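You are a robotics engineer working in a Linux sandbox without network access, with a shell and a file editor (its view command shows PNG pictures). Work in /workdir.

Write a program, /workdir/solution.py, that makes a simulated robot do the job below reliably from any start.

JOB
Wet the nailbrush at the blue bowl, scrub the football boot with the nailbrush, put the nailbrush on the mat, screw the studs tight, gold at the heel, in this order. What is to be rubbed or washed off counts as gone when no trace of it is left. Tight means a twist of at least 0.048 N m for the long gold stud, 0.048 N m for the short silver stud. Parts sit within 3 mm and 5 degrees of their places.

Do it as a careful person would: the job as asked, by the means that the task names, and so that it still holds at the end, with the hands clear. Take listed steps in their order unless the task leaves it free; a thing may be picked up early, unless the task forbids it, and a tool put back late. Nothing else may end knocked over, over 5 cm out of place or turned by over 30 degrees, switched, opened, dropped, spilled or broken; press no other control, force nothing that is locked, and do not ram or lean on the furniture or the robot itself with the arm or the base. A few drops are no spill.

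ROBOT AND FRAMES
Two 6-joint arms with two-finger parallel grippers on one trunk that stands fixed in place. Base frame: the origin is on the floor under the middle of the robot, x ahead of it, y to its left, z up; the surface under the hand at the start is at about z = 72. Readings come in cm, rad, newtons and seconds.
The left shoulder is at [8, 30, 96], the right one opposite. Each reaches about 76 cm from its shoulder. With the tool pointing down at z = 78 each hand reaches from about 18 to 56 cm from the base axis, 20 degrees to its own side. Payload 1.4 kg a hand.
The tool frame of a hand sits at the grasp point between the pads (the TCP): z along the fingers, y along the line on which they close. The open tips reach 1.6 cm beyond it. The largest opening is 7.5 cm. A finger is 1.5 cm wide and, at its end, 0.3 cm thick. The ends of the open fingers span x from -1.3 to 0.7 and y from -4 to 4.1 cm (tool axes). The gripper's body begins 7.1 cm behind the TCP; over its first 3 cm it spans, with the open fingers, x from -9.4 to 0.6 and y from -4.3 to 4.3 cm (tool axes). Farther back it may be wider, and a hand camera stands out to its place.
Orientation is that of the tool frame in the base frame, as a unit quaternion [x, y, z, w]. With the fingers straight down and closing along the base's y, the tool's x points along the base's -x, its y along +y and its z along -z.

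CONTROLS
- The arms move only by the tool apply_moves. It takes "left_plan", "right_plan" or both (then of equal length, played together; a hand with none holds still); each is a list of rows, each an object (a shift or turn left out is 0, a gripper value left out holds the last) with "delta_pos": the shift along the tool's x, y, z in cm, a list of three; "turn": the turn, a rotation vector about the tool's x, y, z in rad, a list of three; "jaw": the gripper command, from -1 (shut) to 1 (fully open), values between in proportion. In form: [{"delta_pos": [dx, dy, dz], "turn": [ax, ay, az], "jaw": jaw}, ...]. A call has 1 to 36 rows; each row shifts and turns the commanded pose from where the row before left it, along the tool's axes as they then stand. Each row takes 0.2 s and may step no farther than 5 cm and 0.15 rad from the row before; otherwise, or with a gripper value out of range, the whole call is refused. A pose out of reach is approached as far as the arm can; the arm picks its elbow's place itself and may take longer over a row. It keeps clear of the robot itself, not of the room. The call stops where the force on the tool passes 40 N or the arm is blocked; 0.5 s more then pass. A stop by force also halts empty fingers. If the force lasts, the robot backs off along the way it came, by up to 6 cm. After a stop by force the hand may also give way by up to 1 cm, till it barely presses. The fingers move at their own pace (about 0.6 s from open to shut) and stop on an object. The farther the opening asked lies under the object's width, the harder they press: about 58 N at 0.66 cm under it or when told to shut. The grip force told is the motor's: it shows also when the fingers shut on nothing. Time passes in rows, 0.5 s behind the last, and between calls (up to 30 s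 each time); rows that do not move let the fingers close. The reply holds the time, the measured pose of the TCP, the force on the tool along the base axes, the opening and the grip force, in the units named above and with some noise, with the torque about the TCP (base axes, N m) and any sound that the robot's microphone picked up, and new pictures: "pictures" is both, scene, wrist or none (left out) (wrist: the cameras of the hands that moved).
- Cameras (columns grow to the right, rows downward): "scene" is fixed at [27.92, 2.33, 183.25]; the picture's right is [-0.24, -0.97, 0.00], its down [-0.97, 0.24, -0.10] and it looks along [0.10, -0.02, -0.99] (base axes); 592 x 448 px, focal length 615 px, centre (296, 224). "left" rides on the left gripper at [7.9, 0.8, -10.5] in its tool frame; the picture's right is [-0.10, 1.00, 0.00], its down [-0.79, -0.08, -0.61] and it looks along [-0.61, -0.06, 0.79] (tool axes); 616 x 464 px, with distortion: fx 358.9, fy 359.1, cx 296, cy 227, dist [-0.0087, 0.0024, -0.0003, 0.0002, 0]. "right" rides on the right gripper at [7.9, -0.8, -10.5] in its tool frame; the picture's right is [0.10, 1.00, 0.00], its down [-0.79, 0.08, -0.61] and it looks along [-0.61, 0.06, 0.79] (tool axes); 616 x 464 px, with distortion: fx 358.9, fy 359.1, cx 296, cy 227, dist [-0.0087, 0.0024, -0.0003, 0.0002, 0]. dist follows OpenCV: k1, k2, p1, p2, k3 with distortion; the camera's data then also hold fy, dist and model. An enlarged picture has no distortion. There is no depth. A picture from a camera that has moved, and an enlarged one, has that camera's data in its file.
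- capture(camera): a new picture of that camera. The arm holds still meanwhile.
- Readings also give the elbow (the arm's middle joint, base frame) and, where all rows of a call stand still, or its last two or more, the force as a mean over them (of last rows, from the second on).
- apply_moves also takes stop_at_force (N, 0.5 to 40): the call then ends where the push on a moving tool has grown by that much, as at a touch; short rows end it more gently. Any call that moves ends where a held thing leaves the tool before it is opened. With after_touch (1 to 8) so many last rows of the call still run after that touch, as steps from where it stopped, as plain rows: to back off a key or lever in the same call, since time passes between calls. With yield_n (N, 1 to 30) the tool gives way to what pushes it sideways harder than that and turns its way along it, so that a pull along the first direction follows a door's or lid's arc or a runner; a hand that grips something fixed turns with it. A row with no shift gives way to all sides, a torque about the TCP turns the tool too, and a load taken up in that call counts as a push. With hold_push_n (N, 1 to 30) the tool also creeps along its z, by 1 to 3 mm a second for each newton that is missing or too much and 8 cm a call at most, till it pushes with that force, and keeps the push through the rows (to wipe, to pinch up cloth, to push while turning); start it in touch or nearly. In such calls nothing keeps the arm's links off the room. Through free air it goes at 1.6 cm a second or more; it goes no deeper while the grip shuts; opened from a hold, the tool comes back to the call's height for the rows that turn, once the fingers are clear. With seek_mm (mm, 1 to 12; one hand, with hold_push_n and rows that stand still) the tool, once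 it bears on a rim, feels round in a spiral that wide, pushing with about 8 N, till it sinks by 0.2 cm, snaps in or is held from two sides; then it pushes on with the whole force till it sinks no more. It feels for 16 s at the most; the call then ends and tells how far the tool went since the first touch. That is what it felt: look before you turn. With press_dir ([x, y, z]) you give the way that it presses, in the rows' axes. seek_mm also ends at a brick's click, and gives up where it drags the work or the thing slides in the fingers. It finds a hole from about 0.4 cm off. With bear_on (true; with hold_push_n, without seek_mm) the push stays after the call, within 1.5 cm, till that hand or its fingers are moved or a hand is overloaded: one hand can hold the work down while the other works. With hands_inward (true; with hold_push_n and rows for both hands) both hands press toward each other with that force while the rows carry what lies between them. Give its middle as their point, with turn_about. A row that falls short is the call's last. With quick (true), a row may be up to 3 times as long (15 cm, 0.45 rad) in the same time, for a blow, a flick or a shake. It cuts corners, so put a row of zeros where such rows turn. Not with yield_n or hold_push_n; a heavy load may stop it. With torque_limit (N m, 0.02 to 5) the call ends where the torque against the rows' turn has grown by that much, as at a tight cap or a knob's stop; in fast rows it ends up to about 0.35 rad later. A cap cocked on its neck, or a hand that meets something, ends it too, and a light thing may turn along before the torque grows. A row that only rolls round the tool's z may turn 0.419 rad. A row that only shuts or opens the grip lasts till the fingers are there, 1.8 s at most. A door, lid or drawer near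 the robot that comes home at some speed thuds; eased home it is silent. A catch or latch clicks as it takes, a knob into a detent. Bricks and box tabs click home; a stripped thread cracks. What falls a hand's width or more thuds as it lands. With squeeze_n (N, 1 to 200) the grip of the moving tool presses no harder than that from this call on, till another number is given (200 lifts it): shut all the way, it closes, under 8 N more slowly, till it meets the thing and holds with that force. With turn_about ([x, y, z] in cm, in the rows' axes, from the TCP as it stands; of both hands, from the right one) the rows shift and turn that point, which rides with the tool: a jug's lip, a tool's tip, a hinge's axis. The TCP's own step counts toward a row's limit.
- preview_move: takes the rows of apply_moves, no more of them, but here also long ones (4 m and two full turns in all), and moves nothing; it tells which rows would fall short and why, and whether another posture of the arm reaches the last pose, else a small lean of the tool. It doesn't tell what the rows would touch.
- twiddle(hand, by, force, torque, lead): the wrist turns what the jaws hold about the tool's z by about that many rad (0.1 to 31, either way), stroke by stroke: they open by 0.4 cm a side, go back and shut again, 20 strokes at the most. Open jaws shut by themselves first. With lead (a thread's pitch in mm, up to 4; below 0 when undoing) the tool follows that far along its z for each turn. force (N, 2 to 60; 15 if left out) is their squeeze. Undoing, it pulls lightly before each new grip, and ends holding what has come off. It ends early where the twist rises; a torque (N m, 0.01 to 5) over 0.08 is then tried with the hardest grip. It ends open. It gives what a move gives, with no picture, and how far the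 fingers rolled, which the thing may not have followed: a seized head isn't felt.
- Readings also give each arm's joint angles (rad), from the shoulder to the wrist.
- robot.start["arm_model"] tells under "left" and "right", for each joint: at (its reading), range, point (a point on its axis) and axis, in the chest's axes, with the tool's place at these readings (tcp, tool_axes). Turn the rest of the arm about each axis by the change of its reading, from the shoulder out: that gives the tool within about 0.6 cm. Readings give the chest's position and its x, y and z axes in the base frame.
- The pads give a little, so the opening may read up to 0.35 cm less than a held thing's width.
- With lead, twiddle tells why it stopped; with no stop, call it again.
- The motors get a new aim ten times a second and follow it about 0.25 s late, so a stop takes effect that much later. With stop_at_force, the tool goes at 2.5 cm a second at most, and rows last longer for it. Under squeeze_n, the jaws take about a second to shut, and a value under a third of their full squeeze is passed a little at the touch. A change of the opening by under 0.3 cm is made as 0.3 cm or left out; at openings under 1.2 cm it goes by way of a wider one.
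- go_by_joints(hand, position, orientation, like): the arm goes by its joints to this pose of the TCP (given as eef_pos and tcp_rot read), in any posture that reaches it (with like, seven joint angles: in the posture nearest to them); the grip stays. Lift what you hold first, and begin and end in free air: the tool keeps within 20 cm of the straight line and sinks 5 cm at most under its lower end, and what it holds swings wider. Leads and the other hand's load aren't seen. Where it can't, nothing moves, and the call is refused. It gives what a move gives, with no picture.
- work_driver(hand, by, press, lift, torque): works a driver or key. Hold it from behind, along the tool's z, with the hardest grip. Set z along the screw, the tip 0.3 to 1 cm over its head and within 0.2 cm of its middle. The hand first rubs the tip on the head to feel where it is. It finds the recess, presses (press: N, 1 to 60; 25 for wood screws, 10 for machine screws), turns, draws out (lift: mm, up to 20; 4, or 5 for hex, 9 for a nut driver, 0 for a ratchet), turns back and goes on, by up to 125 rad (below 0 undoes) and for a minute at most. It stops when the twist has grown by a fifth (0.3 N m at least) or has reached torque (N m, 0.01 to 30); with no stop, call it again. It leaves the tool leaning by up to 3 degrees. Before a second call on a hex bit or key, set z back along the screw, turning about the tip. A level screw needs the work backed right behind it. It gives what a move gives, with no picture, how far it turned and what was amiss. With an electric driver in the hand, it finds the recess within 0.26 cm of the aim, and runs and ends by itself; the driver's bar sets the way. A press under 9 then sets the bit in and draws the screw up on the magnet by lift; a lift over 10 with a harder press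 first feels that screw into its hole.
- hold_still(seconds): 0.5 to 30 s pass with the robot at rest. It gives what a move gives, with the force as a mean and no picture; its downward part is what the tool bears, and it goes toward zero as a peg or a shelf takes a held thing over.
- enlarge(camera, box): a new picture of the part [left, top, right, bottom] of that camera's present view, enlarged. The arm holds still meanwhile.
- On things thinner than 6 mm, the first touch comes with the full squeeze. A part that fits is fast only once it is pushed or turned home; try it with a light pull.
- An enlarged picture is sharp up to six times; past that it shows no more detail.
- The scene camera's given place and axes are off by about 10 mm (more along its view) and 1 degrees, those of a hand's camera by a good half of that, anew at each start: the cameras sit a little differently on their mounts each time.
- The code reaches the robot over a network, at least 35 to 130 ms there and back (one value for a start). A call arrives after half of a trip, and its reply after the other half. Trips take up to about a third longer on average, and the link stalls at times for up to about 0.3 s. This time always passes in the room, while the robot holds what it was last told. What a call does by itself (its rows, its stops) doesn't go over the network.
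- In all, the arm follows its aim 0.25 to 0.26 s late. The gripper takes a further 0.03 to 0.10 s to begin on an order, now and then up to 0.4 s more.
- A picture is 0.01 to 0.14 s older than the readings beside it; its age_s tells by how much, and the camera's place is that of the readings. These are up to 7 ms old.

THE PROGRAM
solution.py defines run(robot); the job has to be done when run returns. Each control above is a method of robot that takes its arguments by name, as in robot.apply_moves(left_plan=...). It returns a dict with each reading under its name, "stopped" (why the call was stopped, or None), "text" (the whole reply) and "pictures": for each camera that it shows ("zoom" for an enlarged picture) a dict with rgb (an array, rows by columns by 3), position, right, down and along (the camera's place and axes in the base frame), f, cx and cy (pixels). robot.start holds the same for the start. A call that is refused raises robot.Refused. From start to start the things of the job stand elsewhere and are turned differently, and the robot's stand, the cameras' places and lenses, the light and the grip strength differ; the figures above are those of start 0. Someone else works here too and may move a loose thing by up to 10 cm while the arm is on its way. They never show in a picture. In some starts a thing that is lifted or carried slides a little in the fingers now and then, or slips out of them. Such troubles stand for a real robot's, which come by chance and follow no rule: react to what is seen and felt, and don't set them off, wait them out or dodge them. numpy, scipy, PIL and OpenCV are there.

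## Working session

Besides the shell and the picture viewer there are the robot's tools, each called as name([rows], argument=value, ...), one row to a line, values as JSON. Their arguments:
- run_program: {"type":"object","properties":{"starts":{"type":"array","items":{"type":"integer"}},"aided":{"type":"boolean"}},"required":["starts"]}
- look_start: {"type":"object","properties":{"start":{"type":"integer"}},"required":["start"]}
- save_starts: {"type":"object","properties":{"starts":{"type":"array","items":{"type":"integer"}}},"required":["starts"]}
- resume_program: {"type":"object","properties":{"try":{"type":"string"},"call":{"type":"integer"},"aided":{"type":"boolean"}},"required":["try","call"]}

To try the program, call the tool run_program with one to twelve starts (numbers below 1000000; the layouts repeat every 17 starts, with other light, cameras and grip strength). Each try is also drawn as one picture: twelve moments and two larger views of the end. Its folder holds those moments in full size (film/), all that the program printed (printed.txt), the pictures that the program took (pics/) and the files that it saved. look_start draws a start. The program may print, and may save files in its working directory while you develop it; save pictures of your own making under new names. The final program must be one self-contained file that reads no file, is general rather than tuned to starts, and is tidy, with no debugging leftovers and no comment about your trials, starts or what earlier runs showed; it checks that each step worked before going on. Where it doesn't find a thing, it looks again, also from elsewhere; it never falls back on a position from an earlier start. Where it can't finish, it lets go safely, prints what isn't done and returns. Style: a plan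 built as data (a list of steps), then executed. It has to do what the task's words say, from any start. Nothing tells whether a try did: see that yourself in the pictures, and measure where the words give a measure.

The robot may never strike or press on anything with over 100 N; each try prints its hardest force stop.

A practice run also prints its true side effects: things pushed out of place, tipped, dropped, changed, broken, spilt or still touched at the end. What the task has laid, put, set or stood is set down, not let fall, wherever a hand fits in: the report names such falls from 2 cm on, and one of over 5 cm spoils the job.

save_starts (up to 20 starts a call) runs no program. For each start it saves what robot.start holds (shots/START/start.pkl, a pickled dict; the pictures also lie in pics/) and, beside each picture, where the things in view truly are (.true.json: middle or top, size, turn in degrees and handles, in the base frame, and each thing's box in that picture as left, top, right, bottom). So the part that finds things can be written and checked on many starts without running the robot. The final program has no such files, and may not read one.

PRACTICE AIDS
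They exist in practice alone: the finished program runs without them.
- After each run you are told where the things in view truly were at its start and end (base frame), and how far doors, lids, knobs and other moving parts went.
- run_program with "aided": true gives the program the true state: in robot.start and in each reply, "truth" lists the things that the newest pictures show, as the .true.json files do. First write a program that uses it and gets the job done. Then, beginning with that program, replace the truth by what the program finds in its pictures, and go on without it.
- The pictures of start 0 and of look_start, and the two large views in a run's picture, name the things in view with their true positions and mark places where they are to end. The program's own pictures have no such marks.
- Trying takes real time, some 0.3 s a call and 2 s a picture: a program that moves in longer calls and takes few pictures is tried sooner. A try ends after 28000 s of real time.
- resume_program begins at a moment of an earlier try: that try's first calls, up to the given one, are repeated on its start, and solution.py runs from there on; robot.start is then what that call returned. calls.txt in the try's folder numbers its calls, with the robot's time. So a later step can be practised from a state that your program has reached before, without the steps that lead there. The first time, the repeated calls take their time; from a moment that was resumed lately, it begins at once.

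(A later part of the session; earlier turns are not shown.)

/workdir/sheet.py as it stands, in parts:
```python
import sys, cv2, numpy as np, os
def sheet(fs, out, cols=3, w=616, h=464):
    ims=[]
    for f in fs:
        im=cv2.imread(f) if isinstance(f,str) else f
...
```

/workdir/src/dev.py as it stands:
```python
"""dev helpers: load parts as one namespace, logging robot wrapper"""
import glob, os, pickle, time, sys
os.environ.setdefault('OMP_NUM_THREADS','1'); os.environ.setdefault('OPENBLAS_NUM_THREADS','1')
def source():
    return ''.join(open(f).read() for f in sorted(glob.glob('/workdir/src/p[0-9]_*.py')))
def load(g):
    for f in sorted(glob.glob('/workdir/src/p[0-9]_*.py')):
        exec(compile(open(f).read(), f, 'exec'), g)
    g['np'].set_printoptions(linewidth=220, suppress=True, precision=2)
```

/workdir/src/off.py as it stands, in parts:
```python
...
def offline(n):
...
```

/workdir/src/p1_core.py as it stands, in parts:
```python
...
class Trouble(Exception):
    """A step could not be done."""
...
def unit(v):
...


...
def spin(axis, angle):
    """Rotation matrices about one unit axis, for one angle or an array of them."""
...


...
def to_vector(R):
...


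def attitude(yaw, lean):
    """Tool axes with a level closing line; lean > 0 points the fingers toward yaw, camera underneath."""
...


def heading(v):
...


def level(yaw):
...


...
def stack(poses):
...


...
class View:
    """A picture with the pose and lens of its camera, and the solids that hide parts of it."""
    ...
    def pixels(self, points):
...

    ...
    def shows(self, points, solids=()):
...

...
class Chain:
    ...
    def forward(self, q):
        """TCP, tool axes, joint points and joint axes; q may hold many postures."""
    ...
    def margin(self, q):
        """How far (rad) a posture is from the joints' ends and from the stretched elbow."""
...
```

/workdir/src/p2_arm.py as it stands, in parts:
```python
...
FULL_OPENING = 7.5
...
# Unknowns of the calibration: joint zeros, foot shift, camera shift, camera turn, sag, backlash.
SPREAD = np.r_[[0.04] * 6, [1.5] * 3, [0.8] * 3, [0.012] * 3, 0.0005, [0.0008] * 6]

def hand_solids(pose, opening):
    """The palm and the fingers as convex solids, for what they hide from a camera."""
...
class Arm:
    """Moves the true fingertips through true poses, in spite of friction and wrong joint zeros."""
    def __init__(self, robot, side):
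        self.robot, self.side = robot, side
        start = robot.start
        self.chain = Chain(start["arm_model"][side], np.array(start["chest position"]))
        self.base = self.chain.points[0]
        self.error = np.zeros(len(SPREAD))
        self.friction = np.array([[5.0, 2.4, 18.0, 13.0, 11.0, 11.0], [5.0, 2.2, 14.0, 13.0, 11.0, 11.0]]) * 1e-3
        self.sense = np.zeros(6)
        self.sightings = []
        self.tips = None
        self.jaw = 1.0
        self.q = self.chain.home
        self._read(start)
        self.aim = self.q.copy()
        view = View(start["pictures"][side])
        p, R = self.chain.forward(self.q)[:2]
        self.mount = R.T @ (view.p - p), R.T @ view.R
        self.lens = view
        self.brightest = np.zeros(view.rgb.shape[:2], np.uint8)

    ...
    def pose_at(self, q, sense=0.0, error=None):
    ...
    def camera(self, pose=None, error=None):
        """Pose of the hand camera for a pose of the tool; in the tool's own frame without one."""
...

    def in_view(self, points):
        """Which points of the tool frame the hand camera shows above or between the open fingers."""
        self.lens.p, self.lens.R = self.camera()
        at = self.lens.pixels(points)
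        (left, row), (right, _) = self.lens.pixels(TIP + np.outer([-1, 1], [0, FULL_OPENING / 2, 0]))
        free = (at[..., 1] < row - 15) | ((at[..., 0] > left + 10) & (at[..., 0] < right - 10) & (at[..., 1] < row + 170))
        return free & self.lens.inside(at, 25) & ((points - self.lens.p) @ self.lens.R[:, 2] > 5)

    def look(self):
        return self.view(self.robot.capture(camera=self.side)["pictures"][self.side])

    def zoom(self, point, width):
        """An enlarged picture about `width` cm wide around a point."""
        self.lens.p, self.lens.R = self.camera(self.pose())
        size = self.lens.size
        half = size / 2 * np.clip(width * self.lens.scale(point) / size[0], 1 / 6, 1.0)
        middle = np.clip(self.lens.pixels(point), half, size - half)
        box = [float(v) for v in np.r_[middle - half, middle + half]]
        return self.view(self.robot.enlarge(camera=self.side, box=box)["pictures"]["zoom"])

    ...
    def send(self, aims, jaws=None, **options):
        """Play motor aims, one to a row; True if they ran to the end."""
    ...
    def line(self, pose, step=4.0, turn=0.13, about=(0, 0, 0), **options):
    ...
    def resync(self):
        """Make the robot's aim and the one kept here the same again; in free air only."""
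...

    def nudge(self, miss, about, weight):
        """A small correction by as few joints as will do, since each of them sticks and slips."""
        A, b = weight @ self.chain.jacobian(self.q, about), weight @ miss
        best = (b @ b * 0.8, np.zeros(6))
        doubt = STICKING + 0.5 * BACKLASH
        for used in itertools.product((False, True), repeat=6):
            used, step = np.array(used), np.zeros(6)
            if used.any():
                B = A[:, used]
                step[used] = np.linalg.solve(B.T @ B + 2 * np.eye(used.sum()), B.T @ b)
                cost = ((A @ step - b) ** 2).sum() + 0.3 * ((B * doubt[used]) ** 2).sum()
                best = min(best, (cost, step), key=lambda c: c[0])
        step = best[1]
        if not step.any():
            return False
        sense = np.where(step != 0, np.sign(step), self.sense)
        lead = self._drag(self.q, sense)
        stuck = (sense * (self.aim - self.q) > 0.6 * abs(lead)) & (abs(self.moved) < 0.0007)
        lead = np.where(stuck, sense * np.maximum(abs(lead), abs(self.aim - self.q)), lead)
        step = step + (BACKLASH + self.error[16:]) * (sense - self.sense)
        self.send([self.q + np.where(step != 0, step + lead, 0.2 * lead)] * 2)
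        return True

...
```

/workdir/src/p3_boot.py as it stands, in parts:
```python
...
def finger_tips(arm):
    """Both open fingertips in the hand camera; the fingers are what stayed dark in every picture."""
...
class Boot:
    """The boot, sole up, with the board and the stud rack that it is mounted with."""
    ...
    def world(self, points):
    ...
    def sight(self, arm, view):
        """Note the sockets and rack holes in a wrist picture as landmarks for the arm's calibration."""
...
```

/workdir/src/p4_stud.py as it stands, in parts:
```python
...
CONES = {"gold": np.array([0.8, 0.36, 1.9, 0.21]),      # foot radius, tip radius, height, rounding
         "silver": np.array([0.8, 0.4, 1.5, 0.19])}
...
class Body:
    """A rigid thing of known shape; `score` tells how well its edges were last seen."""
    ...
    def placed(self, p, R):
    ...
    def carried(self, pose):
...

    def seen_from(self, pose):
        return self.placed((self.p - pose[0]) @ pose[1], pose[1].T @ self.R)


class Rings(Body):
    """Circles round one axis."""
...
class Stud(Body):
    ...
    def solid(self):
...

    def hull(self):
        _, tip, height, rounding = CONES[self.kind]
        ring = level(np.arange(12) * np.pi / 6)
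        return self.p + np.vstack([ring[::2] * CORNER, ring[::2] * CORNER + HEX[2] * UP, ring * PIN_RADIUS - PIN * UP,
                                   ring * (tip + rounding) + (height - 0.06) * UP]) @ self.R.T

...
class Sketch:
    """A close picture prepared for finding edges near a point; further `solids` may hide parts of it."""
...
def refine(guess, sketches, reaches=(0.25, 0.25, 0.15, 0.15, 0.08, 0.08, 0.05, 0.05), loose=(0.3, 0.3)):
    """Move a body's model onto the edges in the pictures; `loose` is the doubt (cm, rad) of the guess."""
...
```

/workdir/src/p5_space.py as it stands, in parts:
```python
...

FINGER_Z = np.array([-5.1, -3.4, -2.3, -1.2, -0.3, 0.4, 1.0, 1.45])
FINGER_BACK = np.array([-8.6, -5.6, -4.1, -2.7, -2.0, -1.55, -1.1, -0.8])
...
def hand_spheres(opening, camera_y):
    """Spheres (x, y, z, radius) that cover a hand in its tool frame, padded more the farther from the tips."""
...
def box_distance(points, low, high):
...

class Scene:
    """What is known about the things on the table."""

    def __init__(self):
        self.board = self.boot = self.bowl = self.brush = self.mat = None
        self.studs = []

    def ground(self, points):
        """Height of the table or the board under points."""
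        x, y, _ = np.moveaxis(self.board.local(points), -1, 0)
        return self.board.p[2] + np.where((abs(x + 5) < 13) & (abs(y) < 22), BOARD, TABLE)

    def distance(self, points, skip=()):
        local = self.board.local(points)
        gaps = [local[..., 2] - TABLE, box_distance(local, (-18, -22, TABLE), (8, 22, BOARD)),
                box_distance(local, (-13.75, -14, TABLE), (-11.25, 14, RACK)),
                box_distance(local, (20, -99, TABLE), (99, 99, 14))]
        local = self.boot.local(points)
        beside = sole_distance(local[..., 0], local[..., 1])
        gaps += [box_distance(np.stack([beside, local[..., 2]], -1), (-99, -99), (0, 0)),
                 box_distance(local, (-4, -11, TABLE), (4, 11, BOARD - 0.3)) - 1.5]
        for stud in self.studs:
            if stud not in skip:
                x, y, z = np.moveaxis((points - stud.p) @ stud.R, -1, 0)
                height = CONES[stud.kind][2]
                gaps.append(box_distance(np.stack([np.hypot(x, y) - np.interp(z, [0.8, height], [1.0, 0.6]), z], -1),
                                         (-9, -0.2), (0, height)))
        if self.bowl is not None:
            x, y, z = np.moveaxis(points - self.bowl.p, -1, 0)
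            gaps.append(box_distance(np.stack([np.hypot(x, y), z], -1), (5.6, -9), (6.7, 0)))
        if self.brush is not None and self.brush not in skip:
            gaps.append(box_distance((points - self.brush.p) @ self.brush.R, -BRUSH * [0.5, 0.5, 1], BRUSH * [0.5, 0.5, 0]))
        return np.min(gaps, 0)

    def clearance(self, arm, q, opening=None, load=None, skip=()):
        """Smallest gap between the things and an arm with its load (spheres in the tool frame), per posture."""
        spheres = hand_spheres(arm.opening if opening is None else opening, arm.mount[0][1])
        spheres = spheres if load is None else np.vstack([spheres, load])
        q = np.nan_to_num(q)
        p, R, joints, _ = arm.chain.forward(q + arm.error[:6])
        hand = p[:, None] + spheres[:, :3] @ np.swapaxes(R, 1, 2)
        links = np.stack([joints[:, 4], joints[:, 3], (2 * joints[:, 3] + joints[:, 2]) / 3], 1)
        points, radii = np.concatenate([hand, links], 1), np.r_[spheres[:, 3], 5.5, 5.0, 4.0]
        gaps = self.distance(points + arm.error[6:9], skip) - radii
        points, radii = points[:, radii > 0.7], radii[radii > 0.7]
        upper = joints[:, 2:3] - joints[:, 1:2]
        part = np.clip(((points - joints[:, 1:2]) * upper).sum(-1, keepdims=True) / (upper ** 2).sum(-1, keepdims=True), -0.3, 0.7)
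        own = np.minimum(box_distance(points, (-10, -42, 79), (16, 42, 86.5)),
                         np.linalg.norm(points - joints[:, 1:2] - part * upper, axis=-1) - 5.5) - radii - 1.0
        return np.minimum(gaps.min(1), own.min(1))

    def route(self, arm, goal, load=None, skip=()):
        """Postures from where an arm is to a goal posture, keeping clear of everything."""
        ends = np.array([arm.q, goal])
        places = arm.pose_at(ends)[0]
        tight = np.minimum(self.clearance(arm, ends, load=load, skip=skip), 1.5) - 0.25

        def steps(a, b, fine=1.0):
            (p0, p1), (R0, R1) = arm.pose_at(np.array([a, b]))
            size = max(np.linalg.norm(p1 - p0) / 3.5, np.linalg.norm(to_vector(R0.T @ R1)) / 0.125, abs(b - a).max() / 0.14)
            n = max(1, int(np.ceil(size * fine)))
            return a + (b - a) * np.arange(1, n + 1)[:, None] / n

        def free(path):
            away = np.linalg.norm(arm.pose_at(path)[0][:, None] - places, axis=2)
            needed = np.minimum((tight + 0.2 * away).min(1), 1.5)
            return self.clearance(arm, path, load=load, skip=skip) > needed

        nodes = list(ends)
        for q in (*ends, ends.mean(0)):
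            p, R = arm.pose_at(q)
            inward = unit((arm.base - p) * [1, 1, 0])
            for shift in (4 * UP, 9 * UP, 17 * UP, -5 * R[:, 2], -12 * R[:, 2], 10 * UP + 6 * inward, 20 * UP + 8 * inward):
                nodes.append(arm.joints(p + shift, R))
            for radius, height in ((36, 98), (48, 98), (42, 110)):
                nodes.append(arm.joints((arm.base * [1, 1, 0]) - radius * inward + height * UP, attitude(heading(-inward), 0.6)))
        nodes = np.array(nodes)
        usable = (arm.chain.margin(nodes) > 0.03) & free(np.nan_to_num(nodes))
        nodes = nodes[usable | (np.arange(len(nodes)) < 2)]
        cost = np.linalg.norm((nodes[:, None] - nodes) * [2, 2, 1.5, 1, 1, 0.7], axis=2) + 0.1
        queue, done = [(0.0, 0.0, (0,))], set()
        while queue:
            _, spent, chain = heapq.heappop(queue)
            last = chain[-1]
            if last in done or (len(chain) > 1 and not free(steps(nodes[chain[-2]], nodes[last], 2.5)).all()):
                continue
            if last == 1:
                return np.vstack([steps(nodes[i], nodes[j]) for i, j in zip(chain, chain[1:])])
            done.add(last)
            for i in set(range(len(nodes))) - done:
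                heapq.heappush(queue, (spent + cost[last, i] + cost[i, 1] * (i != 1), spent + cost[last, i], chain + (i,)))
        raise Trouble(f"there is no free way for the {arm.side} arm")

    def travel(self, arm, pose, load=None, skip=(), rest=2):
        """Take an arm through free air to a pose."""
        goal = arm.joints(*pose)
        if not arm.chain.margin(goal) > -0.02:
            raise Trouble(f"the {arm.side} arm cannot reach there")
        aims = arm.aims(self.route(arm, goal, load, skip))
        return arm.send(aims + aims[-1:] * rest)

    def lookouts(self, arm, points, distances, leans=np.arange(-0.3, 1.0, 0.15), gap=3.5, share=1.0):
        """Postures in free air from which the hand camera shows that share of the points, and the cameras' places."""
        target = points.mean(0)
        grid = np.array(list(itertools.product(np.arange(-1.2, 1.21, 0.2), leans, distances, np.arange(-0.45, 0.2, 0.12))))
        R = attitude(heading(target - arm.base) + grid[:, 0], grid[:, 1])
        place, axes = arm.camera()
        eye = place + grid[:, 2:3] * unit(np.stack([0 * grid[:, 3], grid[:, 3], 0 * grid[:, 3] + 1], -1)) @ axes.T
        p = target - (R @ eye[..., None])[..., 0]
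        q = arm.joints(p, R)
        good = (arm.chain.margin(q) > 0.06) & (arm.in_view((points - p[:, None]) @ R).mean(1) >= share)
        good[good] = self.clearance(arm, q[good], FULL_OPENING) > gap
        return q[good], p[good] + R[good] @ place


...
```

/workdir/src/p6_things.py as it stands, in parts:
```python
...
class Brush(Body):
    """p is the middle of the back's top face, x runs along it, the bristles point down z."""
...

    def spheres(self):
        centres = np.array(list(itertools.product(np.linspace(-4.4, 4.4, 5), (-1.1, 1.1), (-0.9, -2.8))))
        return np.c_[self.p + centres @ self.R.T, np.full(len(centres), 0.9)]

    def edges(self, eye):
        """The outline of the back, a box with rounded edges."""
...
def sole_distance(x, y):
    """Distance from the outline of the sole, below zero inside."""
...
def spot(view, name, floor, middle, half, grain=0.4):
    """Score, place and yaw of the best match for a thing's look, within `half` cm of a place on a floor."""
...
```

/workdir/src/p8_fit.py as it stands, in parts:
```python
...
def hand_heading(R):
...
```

```bash
cd /workdir; python3 - <<'E'
def sub(f,a,b,n=1):
    s=open(f).read(); assert a in s,(f,a); open(f,'w').write(s.replace(a,b) if n==0 else s.replace(a,b,n))
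def cut(f,a,b,new=''):
    s=open(f).read(); i=s.index(a); j=s.index(b,i) if b else len(s); open(f,'w').write(s[:i]+new+s[j:]); return s[i:j]
cut('src/p2_arm.py','    def in_view(','    def look(','''    def in_view(self, points):
        """Which points of the tool frame the hand camera shows, with room to spare."""
        self.lens.p, self.lens.R = self.camera()
        rows, columns = np.mgrid[:self.lens.size[1]:8, :self.lens.size[0]:8]
        far = self.lens.p + 30 * self.lens.rays(np.stack([columns.ravel(), rows.ravel()], -1))
        solids = hand_solids((np.zeros(3), np.eye(3)), self.opening) + ([self.held.solid()] if self.held else [])
        free = ndimage.binary_erosion(self.lens.shows(far, solids).reshape(rows.shape), iterations=2)
        at = np.clip(np.round(self.lens.pixels(points) / 8).astype(int), 0, np.array(free.shape[::-1]) - 1)
        return free[at[..., 1], at[..., 0]]

''')
sub('src/p2_arm.py','        self.tips = None\n','        self.tips = self.held = None\n')
sub('src/p2_arm.py','[1.5] * 3','[2.0] * 3')
sub('src/p2_arm.py','''    def look(self):
        return self.view(self.robot.capture(camera=self.side)["pictures"][self.side])
''','''    def look(self):
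        view = self.view(self.robot.capture(camera=self.side)["pictures"][self.side])
        if self.opening > FULL_OPENING - 0.1:
            self.brightest = np.maximum(self.brightest, view.rgb.max(2))
        if self.held:
            view.solids.append(self.load().solid())
        return view

    def load(self):
        return self.held.carried(self.pose())
''')
sub('src/p4_stud.py','''    def hull(self):
''','''    def spheres(self):
        return np.c_[self.p + np.outer([-0.25, 0.4, CONES[self.kind][2] - 0.55], self.axis), [0.25, 1.0, 0.6]]

    def hull(self):
''')
sub('src/p4_stud.py','''    def seen_from(self, pose):
''','''    def holder(self, body):
        """Pose of a tool that holds this body (given in the tool's frame) where another one is."""
        R = body.R @ self.R.T
        return body.p - R @ self.p, R

    def seen_from(self, pose):
''')
cut('src/p5_space.py','class Scene:',None,'''class Scene:
    """What is known about the things on the table."""

    def __init__(self):
        self.boot = self.bowl = self.brush = self.mat = None
        self.studs = []

    @property
    def table(self):
        return self.boot.p[2] + TABLE if self.boot else TABLE_HEIGHT

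    def ground(self, points):
        """Height of the table, the board or the rack under points."""
        x, y, _ = np.moveaxis(self.boot.local(points), -1, 0)
        return self.boot.p[2] + np.select([(abs(x + 12.5) < 1.25) & (abs(y) < 14), (abs(x + 5) < 13) & (abs(y) < 22)],
                                          [RACK, BOARD], TABLE)

    def distance(self, points, skip=()):
        if self.boot is None:
            return np.minimum(points[..., 2] - TABLE_HEIGHT - 16, 62 - points[..., 0])
        local = self.boot.local(points)
        gaps = [local[..., 2] - TABLE, box_distance(local, (-18, -22, TABLE), (8, 22, BOARD)),
                box_distance(local, (-13.75, -14, TABLE), (-11.25, 14, RACK)),
                box_distance(local, (20, -99, TABLE), (99, 99, 14)),
                box_distance(np.stack([sole_distance(local[..., 0], local[..., 1]), local[..., 2]], -1), (-99, -99), (0, 0)),
                box_distance(local, (-4, -11, TABLE), (4, 11, BOARD - 0.3)) - 1.5]
        for stud in self.studs:
            if stud not in skip:
                x, y, z = np.moveaxis((points - stud.p) @ stud.R, -1, 0)
                height = CONES[stud.kind][2]
                gaps.append(box_distance(np.stack([np.hypot(x, y) - np.interp(z, [0.8, height], [1.0, 0.6]), z], -1),
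                                         (-9, -0.2), (0, height)))
        if self.bowl and self.bowl not in skip:
            x, y, z = np.moveaxis(points - self.bowl.p, -1, 0)
            gaps.append(box_distance(np.stack([np.hypot(x, y), z], -1), (6.0, -9), (6.7, 0)))
        if self.brush and self.brush not in skip:
            gaps.append(box_distance((points - self.brush.p) @ self.brush.R, -BRUSH * [0.5, 0.5, 1], BRUSH * [0.5, 0.5, 0]))
        return np.min(gaps, 0)

    def clearance(self, arm, q, opening=None, load=None, skip=()):
        """Smallest gap between the things and an arm with a load (a body in the tool frame), per posture."""
        spheres = hand_spheres(arm.opening if opening is None else opening, arm.mount[0][1])
        spheres = np.vstack([spheres, load.spheres()]) if load else spheres
        p, R, joints, _ = arm.chain.forward(np.nan_to_num(q) + arm.error[:6])
        hand = p[:, None] + spheres[:, :3] @ np.swapaxes(R, 1, 2)
        links = np.stack([joints[:, 4], joints[:, 3], (2 * joints[:, 3] + joints[:, 2]) / 3], 1)
        points, radii = np.concatenate([hand, links], 1), np.r_[spheres[:, 3], 5.5, 5.0, 4.0]
        gaps = self.distance(points + arm.error[6:9], skip) - radii
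        points, radii = points[:, radii > 0.7], radii[radii > 0.7]
        upper = joints[:, 2:3] - joints[:, 1:2]
        part = np.clip(((points - joints[:, 1:2]) * upper).sum(-1, keepdims=True) / (upper ** 2).sum(-1, keepdims=True), -0.3, 0.7)
        own = np.minimum(box_distance(points, *TRUNK) - np.maximum(radii + 1.0, 5.4),
                         np.linalg.norm(points - joints[:, 1:2] - part * upper, axis=-1) - 6.5 - radii)
        return np.minimum(gaps.min(1), own.min(1))

    def room(self, arm, poses, opening=None, skip=()):
        """Ease of poses: the gap (cm) to the things, or 20 times the joints' margin (rad) if that is less."""
        q = arm.joints(*stack(poses))
        room = 20 * (arm.chain.margin(q) - 0.02)
        room[room > 0] = np.minimum(room[room > 0], self.clearance(arm, q[room > 0], opening, skip=skip))
        return room

    def route(self, arm, goal, skip=()):
        """Postures from where an arm is to a goal posture, keeping clear of everything."""
        ends = np.array([arm.q, goal])
        places = arm.pose_at(ends)[0]
        tight = np.minimum(self.clearance(arm, ends, load=arm.held, skip=skip), 1.5) - 0.25

        def steps(a, b, fine=1.0):
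            (p0, p1), (R0, R1) = arm.pose_at(np.array([a, b]))
            size = max(np.linalg.norm(p1 - p0) / 3.5, np.linalg.norm(to_vector(R0.T @ R1)) / 0.125, abs(b - a).max() / 0.14)
            n = max(1, int(np.ceil(size * fine)))
            return a + (b - a) * np.arange(1, n + 1)[:, None] / n

        def free(path):
            away = np.linalg.norm(arm.pose_at(path)[0][:, None] - places, axis=2)
            needed = np.minimum((tight + 0.2 * away).min(1), 2.0)
            return self.clearance(arm, path, load=arm.held, skip=skip) > needed

        nodes = list(ends)
        for q in (*ends, ends.mean(0)):
            p, R = arm.pose_at(q)
            inward = unit((arm.base - p) * [1, 1, 0])
            for shift in (4 * UP, 9 * UP, 17 * UP, -5 * R[:, 2], -12 * R[:, 2], 10 * UP + 6 * inward, 20 * UP + 8 * inward):
                nodes.append(arm.joints(p + shift, R))
            for radius, height in ((36, 98), (48, 98), (42, 110)):
                nodes.append(arm.joints((arm.base * [1, 1, 0]) - radius * inward + height * UP, attitude(heading(-inward), 0.6)))
        nodes = np.array(nodes)
        usable = (arm.chain.margin(nodes) > 0.03) & free(np.nan_to_num(nodes))
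        nodes = nodes[usable | (np.arange(len(nodes)) < 2)]
        cost = np.linalg.norm((nodes[:, None] - nodes) * [2, 2, 1.5, 1, 1, 0.7], axis=2) + 0.1
        queue, done = [(0.0, 0.0, (0,))], set()
        while queue:
            _, spent, chain = heapq.heappop(queue)
            last = chain[-1]
            if last in done or (len(chain) > 1 and not free(steps(nodes[chain[-2]], nodes[last], 2.5)).all()):
                continue
            if last == 1:
                return np.vstack([steps(nodes[i], nodes[j]) for i, j in zip(chain, chain[1:])])
            done.add(last)
            for i in set(range(len(nodes))) - done:
                heapq.heappush(queue, (spent + cost[last, i] + cost[i, 1] * (i != 1), spent + cost[last, i], chain + (i,)))
        raise Trouble(f"there is no free way for the {arm.side} arm")

    def travel(self, arm, pose, skip=()):
        """Take an arm through free air to a pose."""
        goal = arm.joints(*pose)
        if not arm.chain.margin(goal) > -0.02:
            raise Trouble(f"the {arm.side} arm cannot reach there")
        aims = arm.aims(self.route(arm, goal, skip))
        if not arm.send(aims + aims[-1:] * 2) or np.linalg.norm(arm.pose()[0] - pose[0]) > 2.0:
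            arm.back_off()
            raise Trouble(f"the {arm.side} arm was stopped on its way")

    def lookouts(self, arm, points, distances, steep=0.5):
        """Postures in free air for looking down at points; the camera's places; which points each one shows."""
        target = points.mean(0)
        grid = np.array(list(itertools.product(np.arange(-1.2, 1.21, 0.2), np.arange(-0.3, 1.0, 0.15), distances,
                                               (-0.5, 0, 0.5) if arm.held else (0,), np.arange(-0.45, 0.2, 0.12), [1])))
        R = attitude(heading(target - arm.base) + grid[:, 0], grid[:, 1])
        place, axes = arm.camera()
        ray = (R @ axes @ unit(grid[:, 3:])[..., None])[..., 0]
        eyes = target - grid[:, 2:3] * ray
        q = arm.joints(eyes - R @ place, R)
        good = arm.chain.margin(q) > 0.06
        good[good] = self.clearance(arm, q[good], load=arm.held) > 3.5
        if not good.any():
            raise Trouble(f"the {arm.side} hand has no place to look from")
        good &= -ray[:, 2] > min(steep, -ray[good, 2].min() - 0.25)
        return q[good], eyes[good], arm.in_view((points - eyes[good, None]) @ R[good] + place)
''')
sub('src/p5_space.py','FINGER_Z =','TRUNK = (-10, -41, 79), (14, 41, 86)      # the robot\'s own top plate\nFINGER_Z =')
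sub('src/p2_arm.py','''    def nudge(''','''    def back_off(self):
        """Get free after a stop: a little up, then in step with the robot again."""
        self.send([self.aim] * 2)
        p, R = self.pose()
        for shift in (3 * UP, -3 * R[:, 2]):
            if self.chain.margin(self.joints(p + shift, R)) > 0:
                self.line((p + shift, R), step=1.5)
                break
        self.aim = self.q.copy()
        self.resync()

    def nudge(''')
sub('src/p2_arm.py','''        self.send([self.aim] * 2)
        p, R = self.pose()
''','''        self.aim = self.q.copy()
        p, R = self.pose()
''')
E
cat > src/p7_wash.py <<'E'


# ---------------------------------------------------------------- looking round

# Where the hands wait while the table is searched: angle outward, radius, height, lean.
WAITING = [(0, 34, 97, 0), (70, 30, 99, 0), (-25, 32, 101, 0.15), (25, 42, 97, 0.4), (-10, 24, 97, -0.1)]
WORK_AREA = np.array([48.0, 0.0, 0.0]), 36


def ring(middle, radius, count=12):
    return middle + radius * level(np.arange(count) * 2 * np.pi / count)


class Station:
    """The two arms and the table in front of them."""

    def __init__(self, robot):
        self.robot, self.scene = robot, Scene()
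        self.left, self.right = Arm(robot, "left"), Arm(robot, "right")

    def other(self, arm):
        return self.right if arm is self.left else self.left

    def park(self, arm, place=WAITING[1]):
        angle, radius, height, lean = place
        yaw = angle * DEG * np.sign(arm.base[1])
        pose = arm.base * [1, 1, 0] + radius * level(yaw) + height * UP, attitude(yaw, lean)
        if np.linalg.norm(arm.pose()[0] - pose[0]) > 3:
            self.scene.travel(arm, pose)

    def overview(self):
        picture = self.robot.capture(camera="scene")["pictures"]["scene"]
        return View(picture, solids=self.left.solids() + self.right.solids())

    def note(self, name, place, yaw):
        if name == "boot":
            self.scene.boot = Boot(place, yaw)
        elif name == "bowl":
            self.scene.bowl = Rings(place, BOWL_RIM)
        elif name == "brush":
            self.scene.brush = Brush(place + 0.4 * UP, spin(UP, yaw))
        else:
            self.scene.mat = Body(place, spin(UP, yaw))

    def find_things(self):
        """Rough places of the large things, from the scene camera or else from the hands."""
        for arm in (self.left, self.right):
            p, R = arm.pose()
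            arm.line((p + 8 * UP, R), rest=0)
            arm.resync()
        found = {}
        for place in WAITING:
            for arm in (self.left, self.right):
                self.park(arm, place)
            for look in (self.overview, self.left.look, self.right.look)[:1 if place in WAITING[:2] else 3]:
                missing = [name for name in LOOKS if found.get(name, [0])[0] < (0.75 if name == "mat" else 0.6)]
                view = look() if missing else None
                for name in missing:
                    found[name] = max(found.get(name, [-1]), spot(view, name, TABLE_HEIGHT, *WORK_AREA), key=lambda f: f[0])
            if min(score for score, _, _ in found.values()) > 0.6:
                break
        for name, (score, place, yaw) in found.items():
            if score < 0.4:
                raise Trouble(f"the {name} was not found")
            self.note(name, place, yaw)

    def calibrate(self, arm, count):
        """Learn an arm's errors from several views of the boot's sockets."""
        boot = self.scene.boot
        self.park(self.other(arm))
        arm.sightings, used = [], []
        for _ in range(count + 5):
            q, _, shown = self.scene.lookouts(arm, boot.sockets, (22, 27, 33, 40))
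            q = q[shown.sum(1) == shown.sum(1).max()]
            apart = np.linalg.norm(q[:, None] - used, axis=2).min(1) if used else -np.linalg.norm(q - np.median(q, 0), axis=1)
            used.append(q[apart.argmax()])
            self.scene.travel(arm, arm.pose_at(used[-1]))
            if boot.sight(arm, arm.look()) or boot.sight(arm, arm.zoom(boot.p, 30)):
                arm.calibrate()
            if len(arm.sightings) >= count:
                break
        arm.tips = finger_tips(arm)
        if len(arm.sightings) < count // 2 or arm.calibrate() > 2.0:
            raise Trouble(f"the {arm.side} hand could not make out the boot's sockets")

    def sweep(self, arm, points, distances, most, steep=0.5):
        """Visit lookouts until all points have been in view; yields the points that are new at each."""
        todo = np.ones(len(points), bool)
        for _ in range(most):
            q, eyes, shown = self.scene.lookouts(arm, points[todo], distances, steep)
            rays = points[todo] - eyes[:, None]
            worth = (shown * (1 - unit(rays)[..., 2])).mean(1) - 0.03 * np.linalg.norm(q - arm.q, axis=1)
            self.scene.travel(arm, arm.pose_at(q[worth.argmax()]))
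            new = np.nonzero(todo)[0][shown[worth.argmax()]]
            yield points[new]
            todo[new] = False
            if not todo.any() or not len(new):
                return

    def locate(self, arm, name):
        """Find the bowl, the brush or the mat anew with a hand camera."""
        self.park(self.other(arm))
        near = getattr(self.scene, name).p
        for radius in (7, 14, 22):
            on_sole = name == "brush" and near[2] > self.scene.boot.p[2]
            floor = self.scene.boot.p[2] if on_sole else self.scene.table + (MAT_HEIGHT if name == "brush" else 0)
            for _ in self.sweep(arm, np.vstack([ring(near, radius), ring(near, radius / 2, 6)]), (19 + radius, 26 + radius), 2):
                view = arm.look()
                score, place, yaw = spot(view, name, floor, near, radius + 5)
                if score > 0.5:
                    self.note(name, place, yaw)
                    if name == "mat" or self.check(name, view, 1.2):
                        return getattr(self.scene, name)
            self.park(arm)
            score, place, _ = spot(self.overview(), name, self.scene.table, *WORK_AREA)
            near = place if score > 0.5 else np.r_[near[:2], self.scene.table + LOOKS[name][0]]
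        raise Trouble(f"the {name} was not found")

    def check(self, name, view, doubt):
        """Whether a picture shows the bowl or the brush about where it is believed to be; if so, note its place."""
        guess = getattr(self.scene, name)
        seen = fit_large(guess, view, doubt, (1.0, 0.1 if name == "brush" else 0.01))
        if seen.score > 0.35:
            setattr(self.scene, name, seen)
        return seen.score > 0.35


def fit_large(guess, view, doubt, loose):
    sketch = Sketch(view, guess.middle)
    starts = (guess.placed(guess.p + view.R @ shift, guess.R) for shift in doubt * np.vstack([np.zeros(3), np.eye(3), -np.eye(3)]))
    return max((refine(start, [sketch], (0.8, 0.5, 0.5, 0.3, 0.3, 0.2, 0.2), loose) for start in starts), key=lambda body: body.score)


# ---------------------------------------------------------------- washing

PINCH = np.array([0, 0, 0.8])             # the point between the pads that goes to the middle of the brush's back
DIP = 3.5                                 # how far the bristles go below the rim
SOLE_LANES = [(0.0, -8.5, 11.0), (1.0, -8.5, 10.5), (-1.0, -8.0, 10.5)]      # x, first and last y
SCRUB_FORCE = 7.0


def standing_brush(foot, yaw, pitch=0.0):
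    R = spin(UP, yaw) @ spin((0, 1, 0), pitch)
    return Brush(foot + BRUSH[2] * R[:, 2], R)


def raised(pose, height):
    return pose[0] + height * UP, pose[1]


def brush_grips(brush):
    """Tool poses that take a brush across its back, each with its drawback."""
    for end, lean, shift in itertools.product((0, np.pi), np.arange(-10, 61, 5) * DEG, (0, -1.5, -3)):
        yaw = heading(brush.R[:, 0]) + end
        R = attitude(yaw, lean)
        yield (brush.middle - 0.15 * UP + shift * level(yaw) - R @ PINCH, R), -0.25 * shift


def facing_forward(held):
    """The same held brush with its x pointing away from the wrist."""
    return held.placed(held.p, held.R @ spin(UP, np.pi)) if held.R[1, 1] < 0 else held


class Washer(Station):
    """Wets the brush, scrubs the sole and puts the brush away."""

    # -- plans

    def best_setting(self, arm, held, places, lift, opening=BRUSH[1], skip=()):
        """Of some (brush, drawback) pairs the one that an arm reaches with most ease, and that ease."""
        skip = (self.scene.brush, *skip)
        poses = [held.holder(brush) for brush, _ in places]
        room = np.minimum(self.scene.room(arm, poses, opening, skip), self.scene.room(arm, [raised(pose, lift) for pose in poses], opening, skip))
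        ease = np.where(room > 0.15, np.minimum(room, 1.2) + 2 - [drawback for _, drawback in places], -1.0)
        return places[ease.argmax()][0], ease.max()

    def dips(self, arm):
        bowl = self.scene.bowl
        for turn, pitch in itertools.product(np.arange(-45, 46, 15) * DEG, np.array([0, -5, -10, 5]) * DEG):
            brush = standing_brush(bowl.p - DIP * UP, heading(bowl.p - arm.base) + turn, pitch)
            yield brush.placed(brush.p + (bowl.p - brush.middle) * [1, 1, 0], brush.R), 0.2 * abs(turn) + 6 * abs(pitch)

    def stows(self, arm):
        mat = self.scene.mat
        for turn, along in itertools.product(np.arange(-180, 180, 10) * DEG, np.arange(-4, 4.1, 1.0)):
            reach = abs(spin(UP, turn)[:2, :2]) @ BRUSH[:2] / 2 + [abs(along), 0]
            yield (standing_brush(mat.p + along * mat.R[:, 0], heading(mat.R[:, 0]) + turn),
                   0.15 * abs(along) + 0.6 * np.clip(reach + 1.0 - MAT / 2, 0, None).sum())

    def lanes(self, arm, held):
        """The heading at which an arm scrubs the whole sole with most ease, and that ease."""
        boot = self.scene.boot
        ends = boot.world([(x, y, 0) for x, *ys in SOLE_LANES[1:] for y in ys])
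        yaws = heading(boot.p - arm.base) + np.arange(-60, 61, 10) * DEG
        poses = [raised(held.holder(standing_brush(end, yaw)), up) for yaw in yaws for end in ends for up in (-0.5, 2)]
        room = self.scene.room(arm, poses, BRUSH[1], (self.scene.brush,)).reshape(len(yaws), -1).min(1)
        ease = np.where(room > 0.15, np.minimum(room, 1.2) + 2 - 0.5 * abs(np.sin(yaws - boot.yaw)), -1.0)
        return yaws[ease.argmax()], ease.max()

    def ease(self, arm, held, use):
        if use == "dip":
            return self.best_setting(arm, held, list(self.dips(arm)), 7)[1]
        if use == "stow":
            return self.best_setting(arm, held, list(self.stows(arm)), 3, 6.0)[1]
        if use == "scrub":
            return self.lanes(arm, held)[1]
        return self.best_setting(arm, held, self.relays(self.other(arm), use[1]), 3, 6.0)[1]

    def best_grip(self, arm, brush, uses):
        """The grip on a brush that serves some uses best, and how well."""
        grips = list(brush_grips(brush))
        skip = (self.scene.brush,)
        room = np.min([self.scene.room(arm, [raised(pose, up) for pose, _ in grips], 7.0, skip) for up in (0, 4)], 0)
        worth = np.where(room > 0.15, np.minimum(room, 1.2) + 2 - [drawback for _, drawback in grips], -1.0)
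        best = None, -1.0
        for i in np.argsort(-worth):
            if worth[i] <= max(best[1], 0):
                break
            held, ease = facing_forward(brush.seen_from(grips[i][0])), worth[i]
            for use in uses:
                if ease > best[1]:
                    key = arm.side, use, tuple(np.round(held.p, 1))
                    if key not in self.known:
                        self.known[key] = self.ease(arm, held, use)
                    ease = min(ease, self.known[key] - grips[i][1])
            best = max(best, (grips[i][0], ease), key=lambda b: b[1])
        return best

    def relays(self, taker, use):
        """Places on the sole from which an arm can take the brush over for a use."""
        if (taker.side, use) not in self.known:
            places = []
            for y, yaw in itertools.product((-7.5, -5, -2), np.arange(-90, 90, 10) * DEG):
                foot = self.scene.boot.world([0, y, 0])
                ease = self.best_grip(taker, standing_brush(foot, yaw), [use])[1]
                places += [(standing_brush(foot, yaw + end), 3.2 - ease if ease > 0 else 9) for end in (0, np.pi)]
            self.known[taker.side, use] = places
        return self.known[taker.side, use]
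E
python3 - <<'E'
exec(open('/workdir/src/off.py').read())
def station(n,C):
    sc,L,A,get=offline(n); J=C(L.robot); J.scene=sc; J.known={}
    b=get('brush')[0]; sc.brush=Brush(np.r_[b['centre'][:2],76],spin(UP,b['yaw']*DEG)); sc.bowl=Rings(np.r_[get('bowl')[0]['centre'][:2],77],BOWL_RIM); sc.mat=Body(get('mat')[0]['top'],spin(UP,np.pi/2))
    return J,get
ln=lambda P:'lean %.0f head %.0f'%(np.arccos(-P[1][2,2])/DEG,hand_heading(P[1])/DEG) if P else 'NONE'
for n in range(17):
    J,get=station(n,Washer); sc=J.scene; t=time.time()
    P,e=J.best_grip(J.right,sc.brush,['dip',('relay','scrub')]); out=[n,ln(P),'%.1f'%e]
    if P:
        held=facing_forward(sc.brush.seen_from(P)); b,e=J.best_setting(J.right,held,list(J.dips(J.right)),7); out+=['dip t%.0f %.1f'%(b.tilt/DEG,e)]
        b,e=J.best_setting(J.right,held,J.relays(J.left,'scrub'),3,6.); out+=['relay y%.1f yaw %.0f %.1f'%(sc.boot.local(b.p)[1],heading(b.R[:,0])/DEG,e)]
        sc.brush=b; P,e=J.best_grip(J.left,b,['scrub']); held=facing_forward(b.seen_from(P)); out+=['L',ln(P),'%.1f'%e,np.round(held.middle,1),'lane %.0f'%(J.lanes(J.left,held)[0]/DEG),'stow %.1f'%J.ease(J.left,held,'stow'),'back %.1f'%J.ease(J.left,held,('relay','stow'))]
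    print(*out,'%.1fs'%(time.time()-t))
E
```

```text
0 lean 25 head -266 3.2 dip t0 3.2 relay y-7.5 yaw 10 3.2 L lean 60 head 10 3.2 [-0.1  0.   0.7] lane 4 stow -1.0 back 3.2 1.4s
1 lean 30 head 90 3.2 dip t0 3.2 relay y-7.5 yaw 30 3.2 L lean 55 head 30 3.2 [-0.1 -0.   0.7] lane 0 stow 3.0 back 3.2 1.5s
2 NONE -1.0 0.6s
3 lean 30 head -269 3.2 dip t0 3.2 relay y-7.5 yaw 30 3.2 L lean 55 head 30 3.2 [-0.1 -0.   0.7] lane 0 stow 3.0 back 3.2 1.5s
4 lean 55 head -25 2.6 dip t0 2.6 relay y-7.5 yaw 30 3.2 L lean 60 head 30 3.2 [-0.1 -0.   0.7] lane -2 stow -1.0 back 3.1 1.1s
5 lean 30 head 28 3.2 dip t0 3.2 relay y-7.5 yaw 30 3.2 L lean 55 head 30 3.2 [-0.1 -0.   0.7] lane 0 stow 3.0 back 3.2 1.5s
6 lean 40 head -61 3.2 dip t0 3.2 relay y-7.5 yaw 20 3.2 L lean 50 head 20 3.2 [-0.1  0.   0.7] lane 2 stow 3.2 back 3.2 1.3s
7 lean 40 head -250 3.2 dip t0 3.2 relay y-7.5 yaw 20 3.2 L lean 50 head 20 3.2 [-0.1  0.   0.7] lane -4 stow 3.2 back 3.2 1.5s
8 lean 30 head -21 3.1 dip t0 3.2 relay y-7.5 yaw -10 3.2 L lean 60 head -10 3.2 [-0.1 -0.   0.7] lane 4 stow -1.0 back 3.2 1.4s
9 lean 50 head 85 3.0 dip t0 3.0 relay y-7.5 yaw 20 3.2 L lean 60 head 20 3.2 [-0.1  0.   0.7] lane 3 stow -1.0 back 3.2 1.1s
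10 lean 45 head -69 3.2 dip t0 3.2 relay y-7.5 yaw 10 3.2 L lean 50 head 10 3.2 [-0.1 -0.   0.7] lane -1 stow 3.2 back 3.2 1.1s
11 lean 25 head 14 3.2 dip t0 3.2 relay y-7.5 yaw 10 3.2 L lean 60 head 10 3.2 [-0.1  0.   0.7] lane 5 stow -1.0 back 3.2 1.3s
12 lean 45 head -262 3.2 dip t0 3.2 relay y-7.5 yaw 40 3.2 L lean 50 head 40 3.2 [-0.1 -0.   0.7] lane -3 stow 3.2 back 3.2 1.2s
13 lean 55 head -65 2.2 dip t0 2.6 relay y-7.5 yaw 30 3.2 L lean 60 head 30 3.2 [-0.1 -0.   0.7] lane -2 stow -1.0 back 3.1 1.2s
14 lean 40 head 84 3.2 dip t0 3.2 relay y-7.5 yaw 20 3.2 L lean 50 head 20 3.2 [-0.1  0.   0.7] lane 2 stow 3.2 back 3.2 1.3s
15 lean 30 head -66 3.2 dip t0 3.2 relay y-7.5 yaw 30 3.2 L lean 10 head 30 3.2 [-0.  -0.   0.7] lane 4 stow 3.2 back 3.2 1.6s
16 lean 30 head 48 1.5 dip t0 2.5 relay y-7.5 yaw 40 3.0 L lean 50 head 40 3.2 [-0.1 -0.   0.7] lane -4 stow 3.2 back 3.2 1.6s
```

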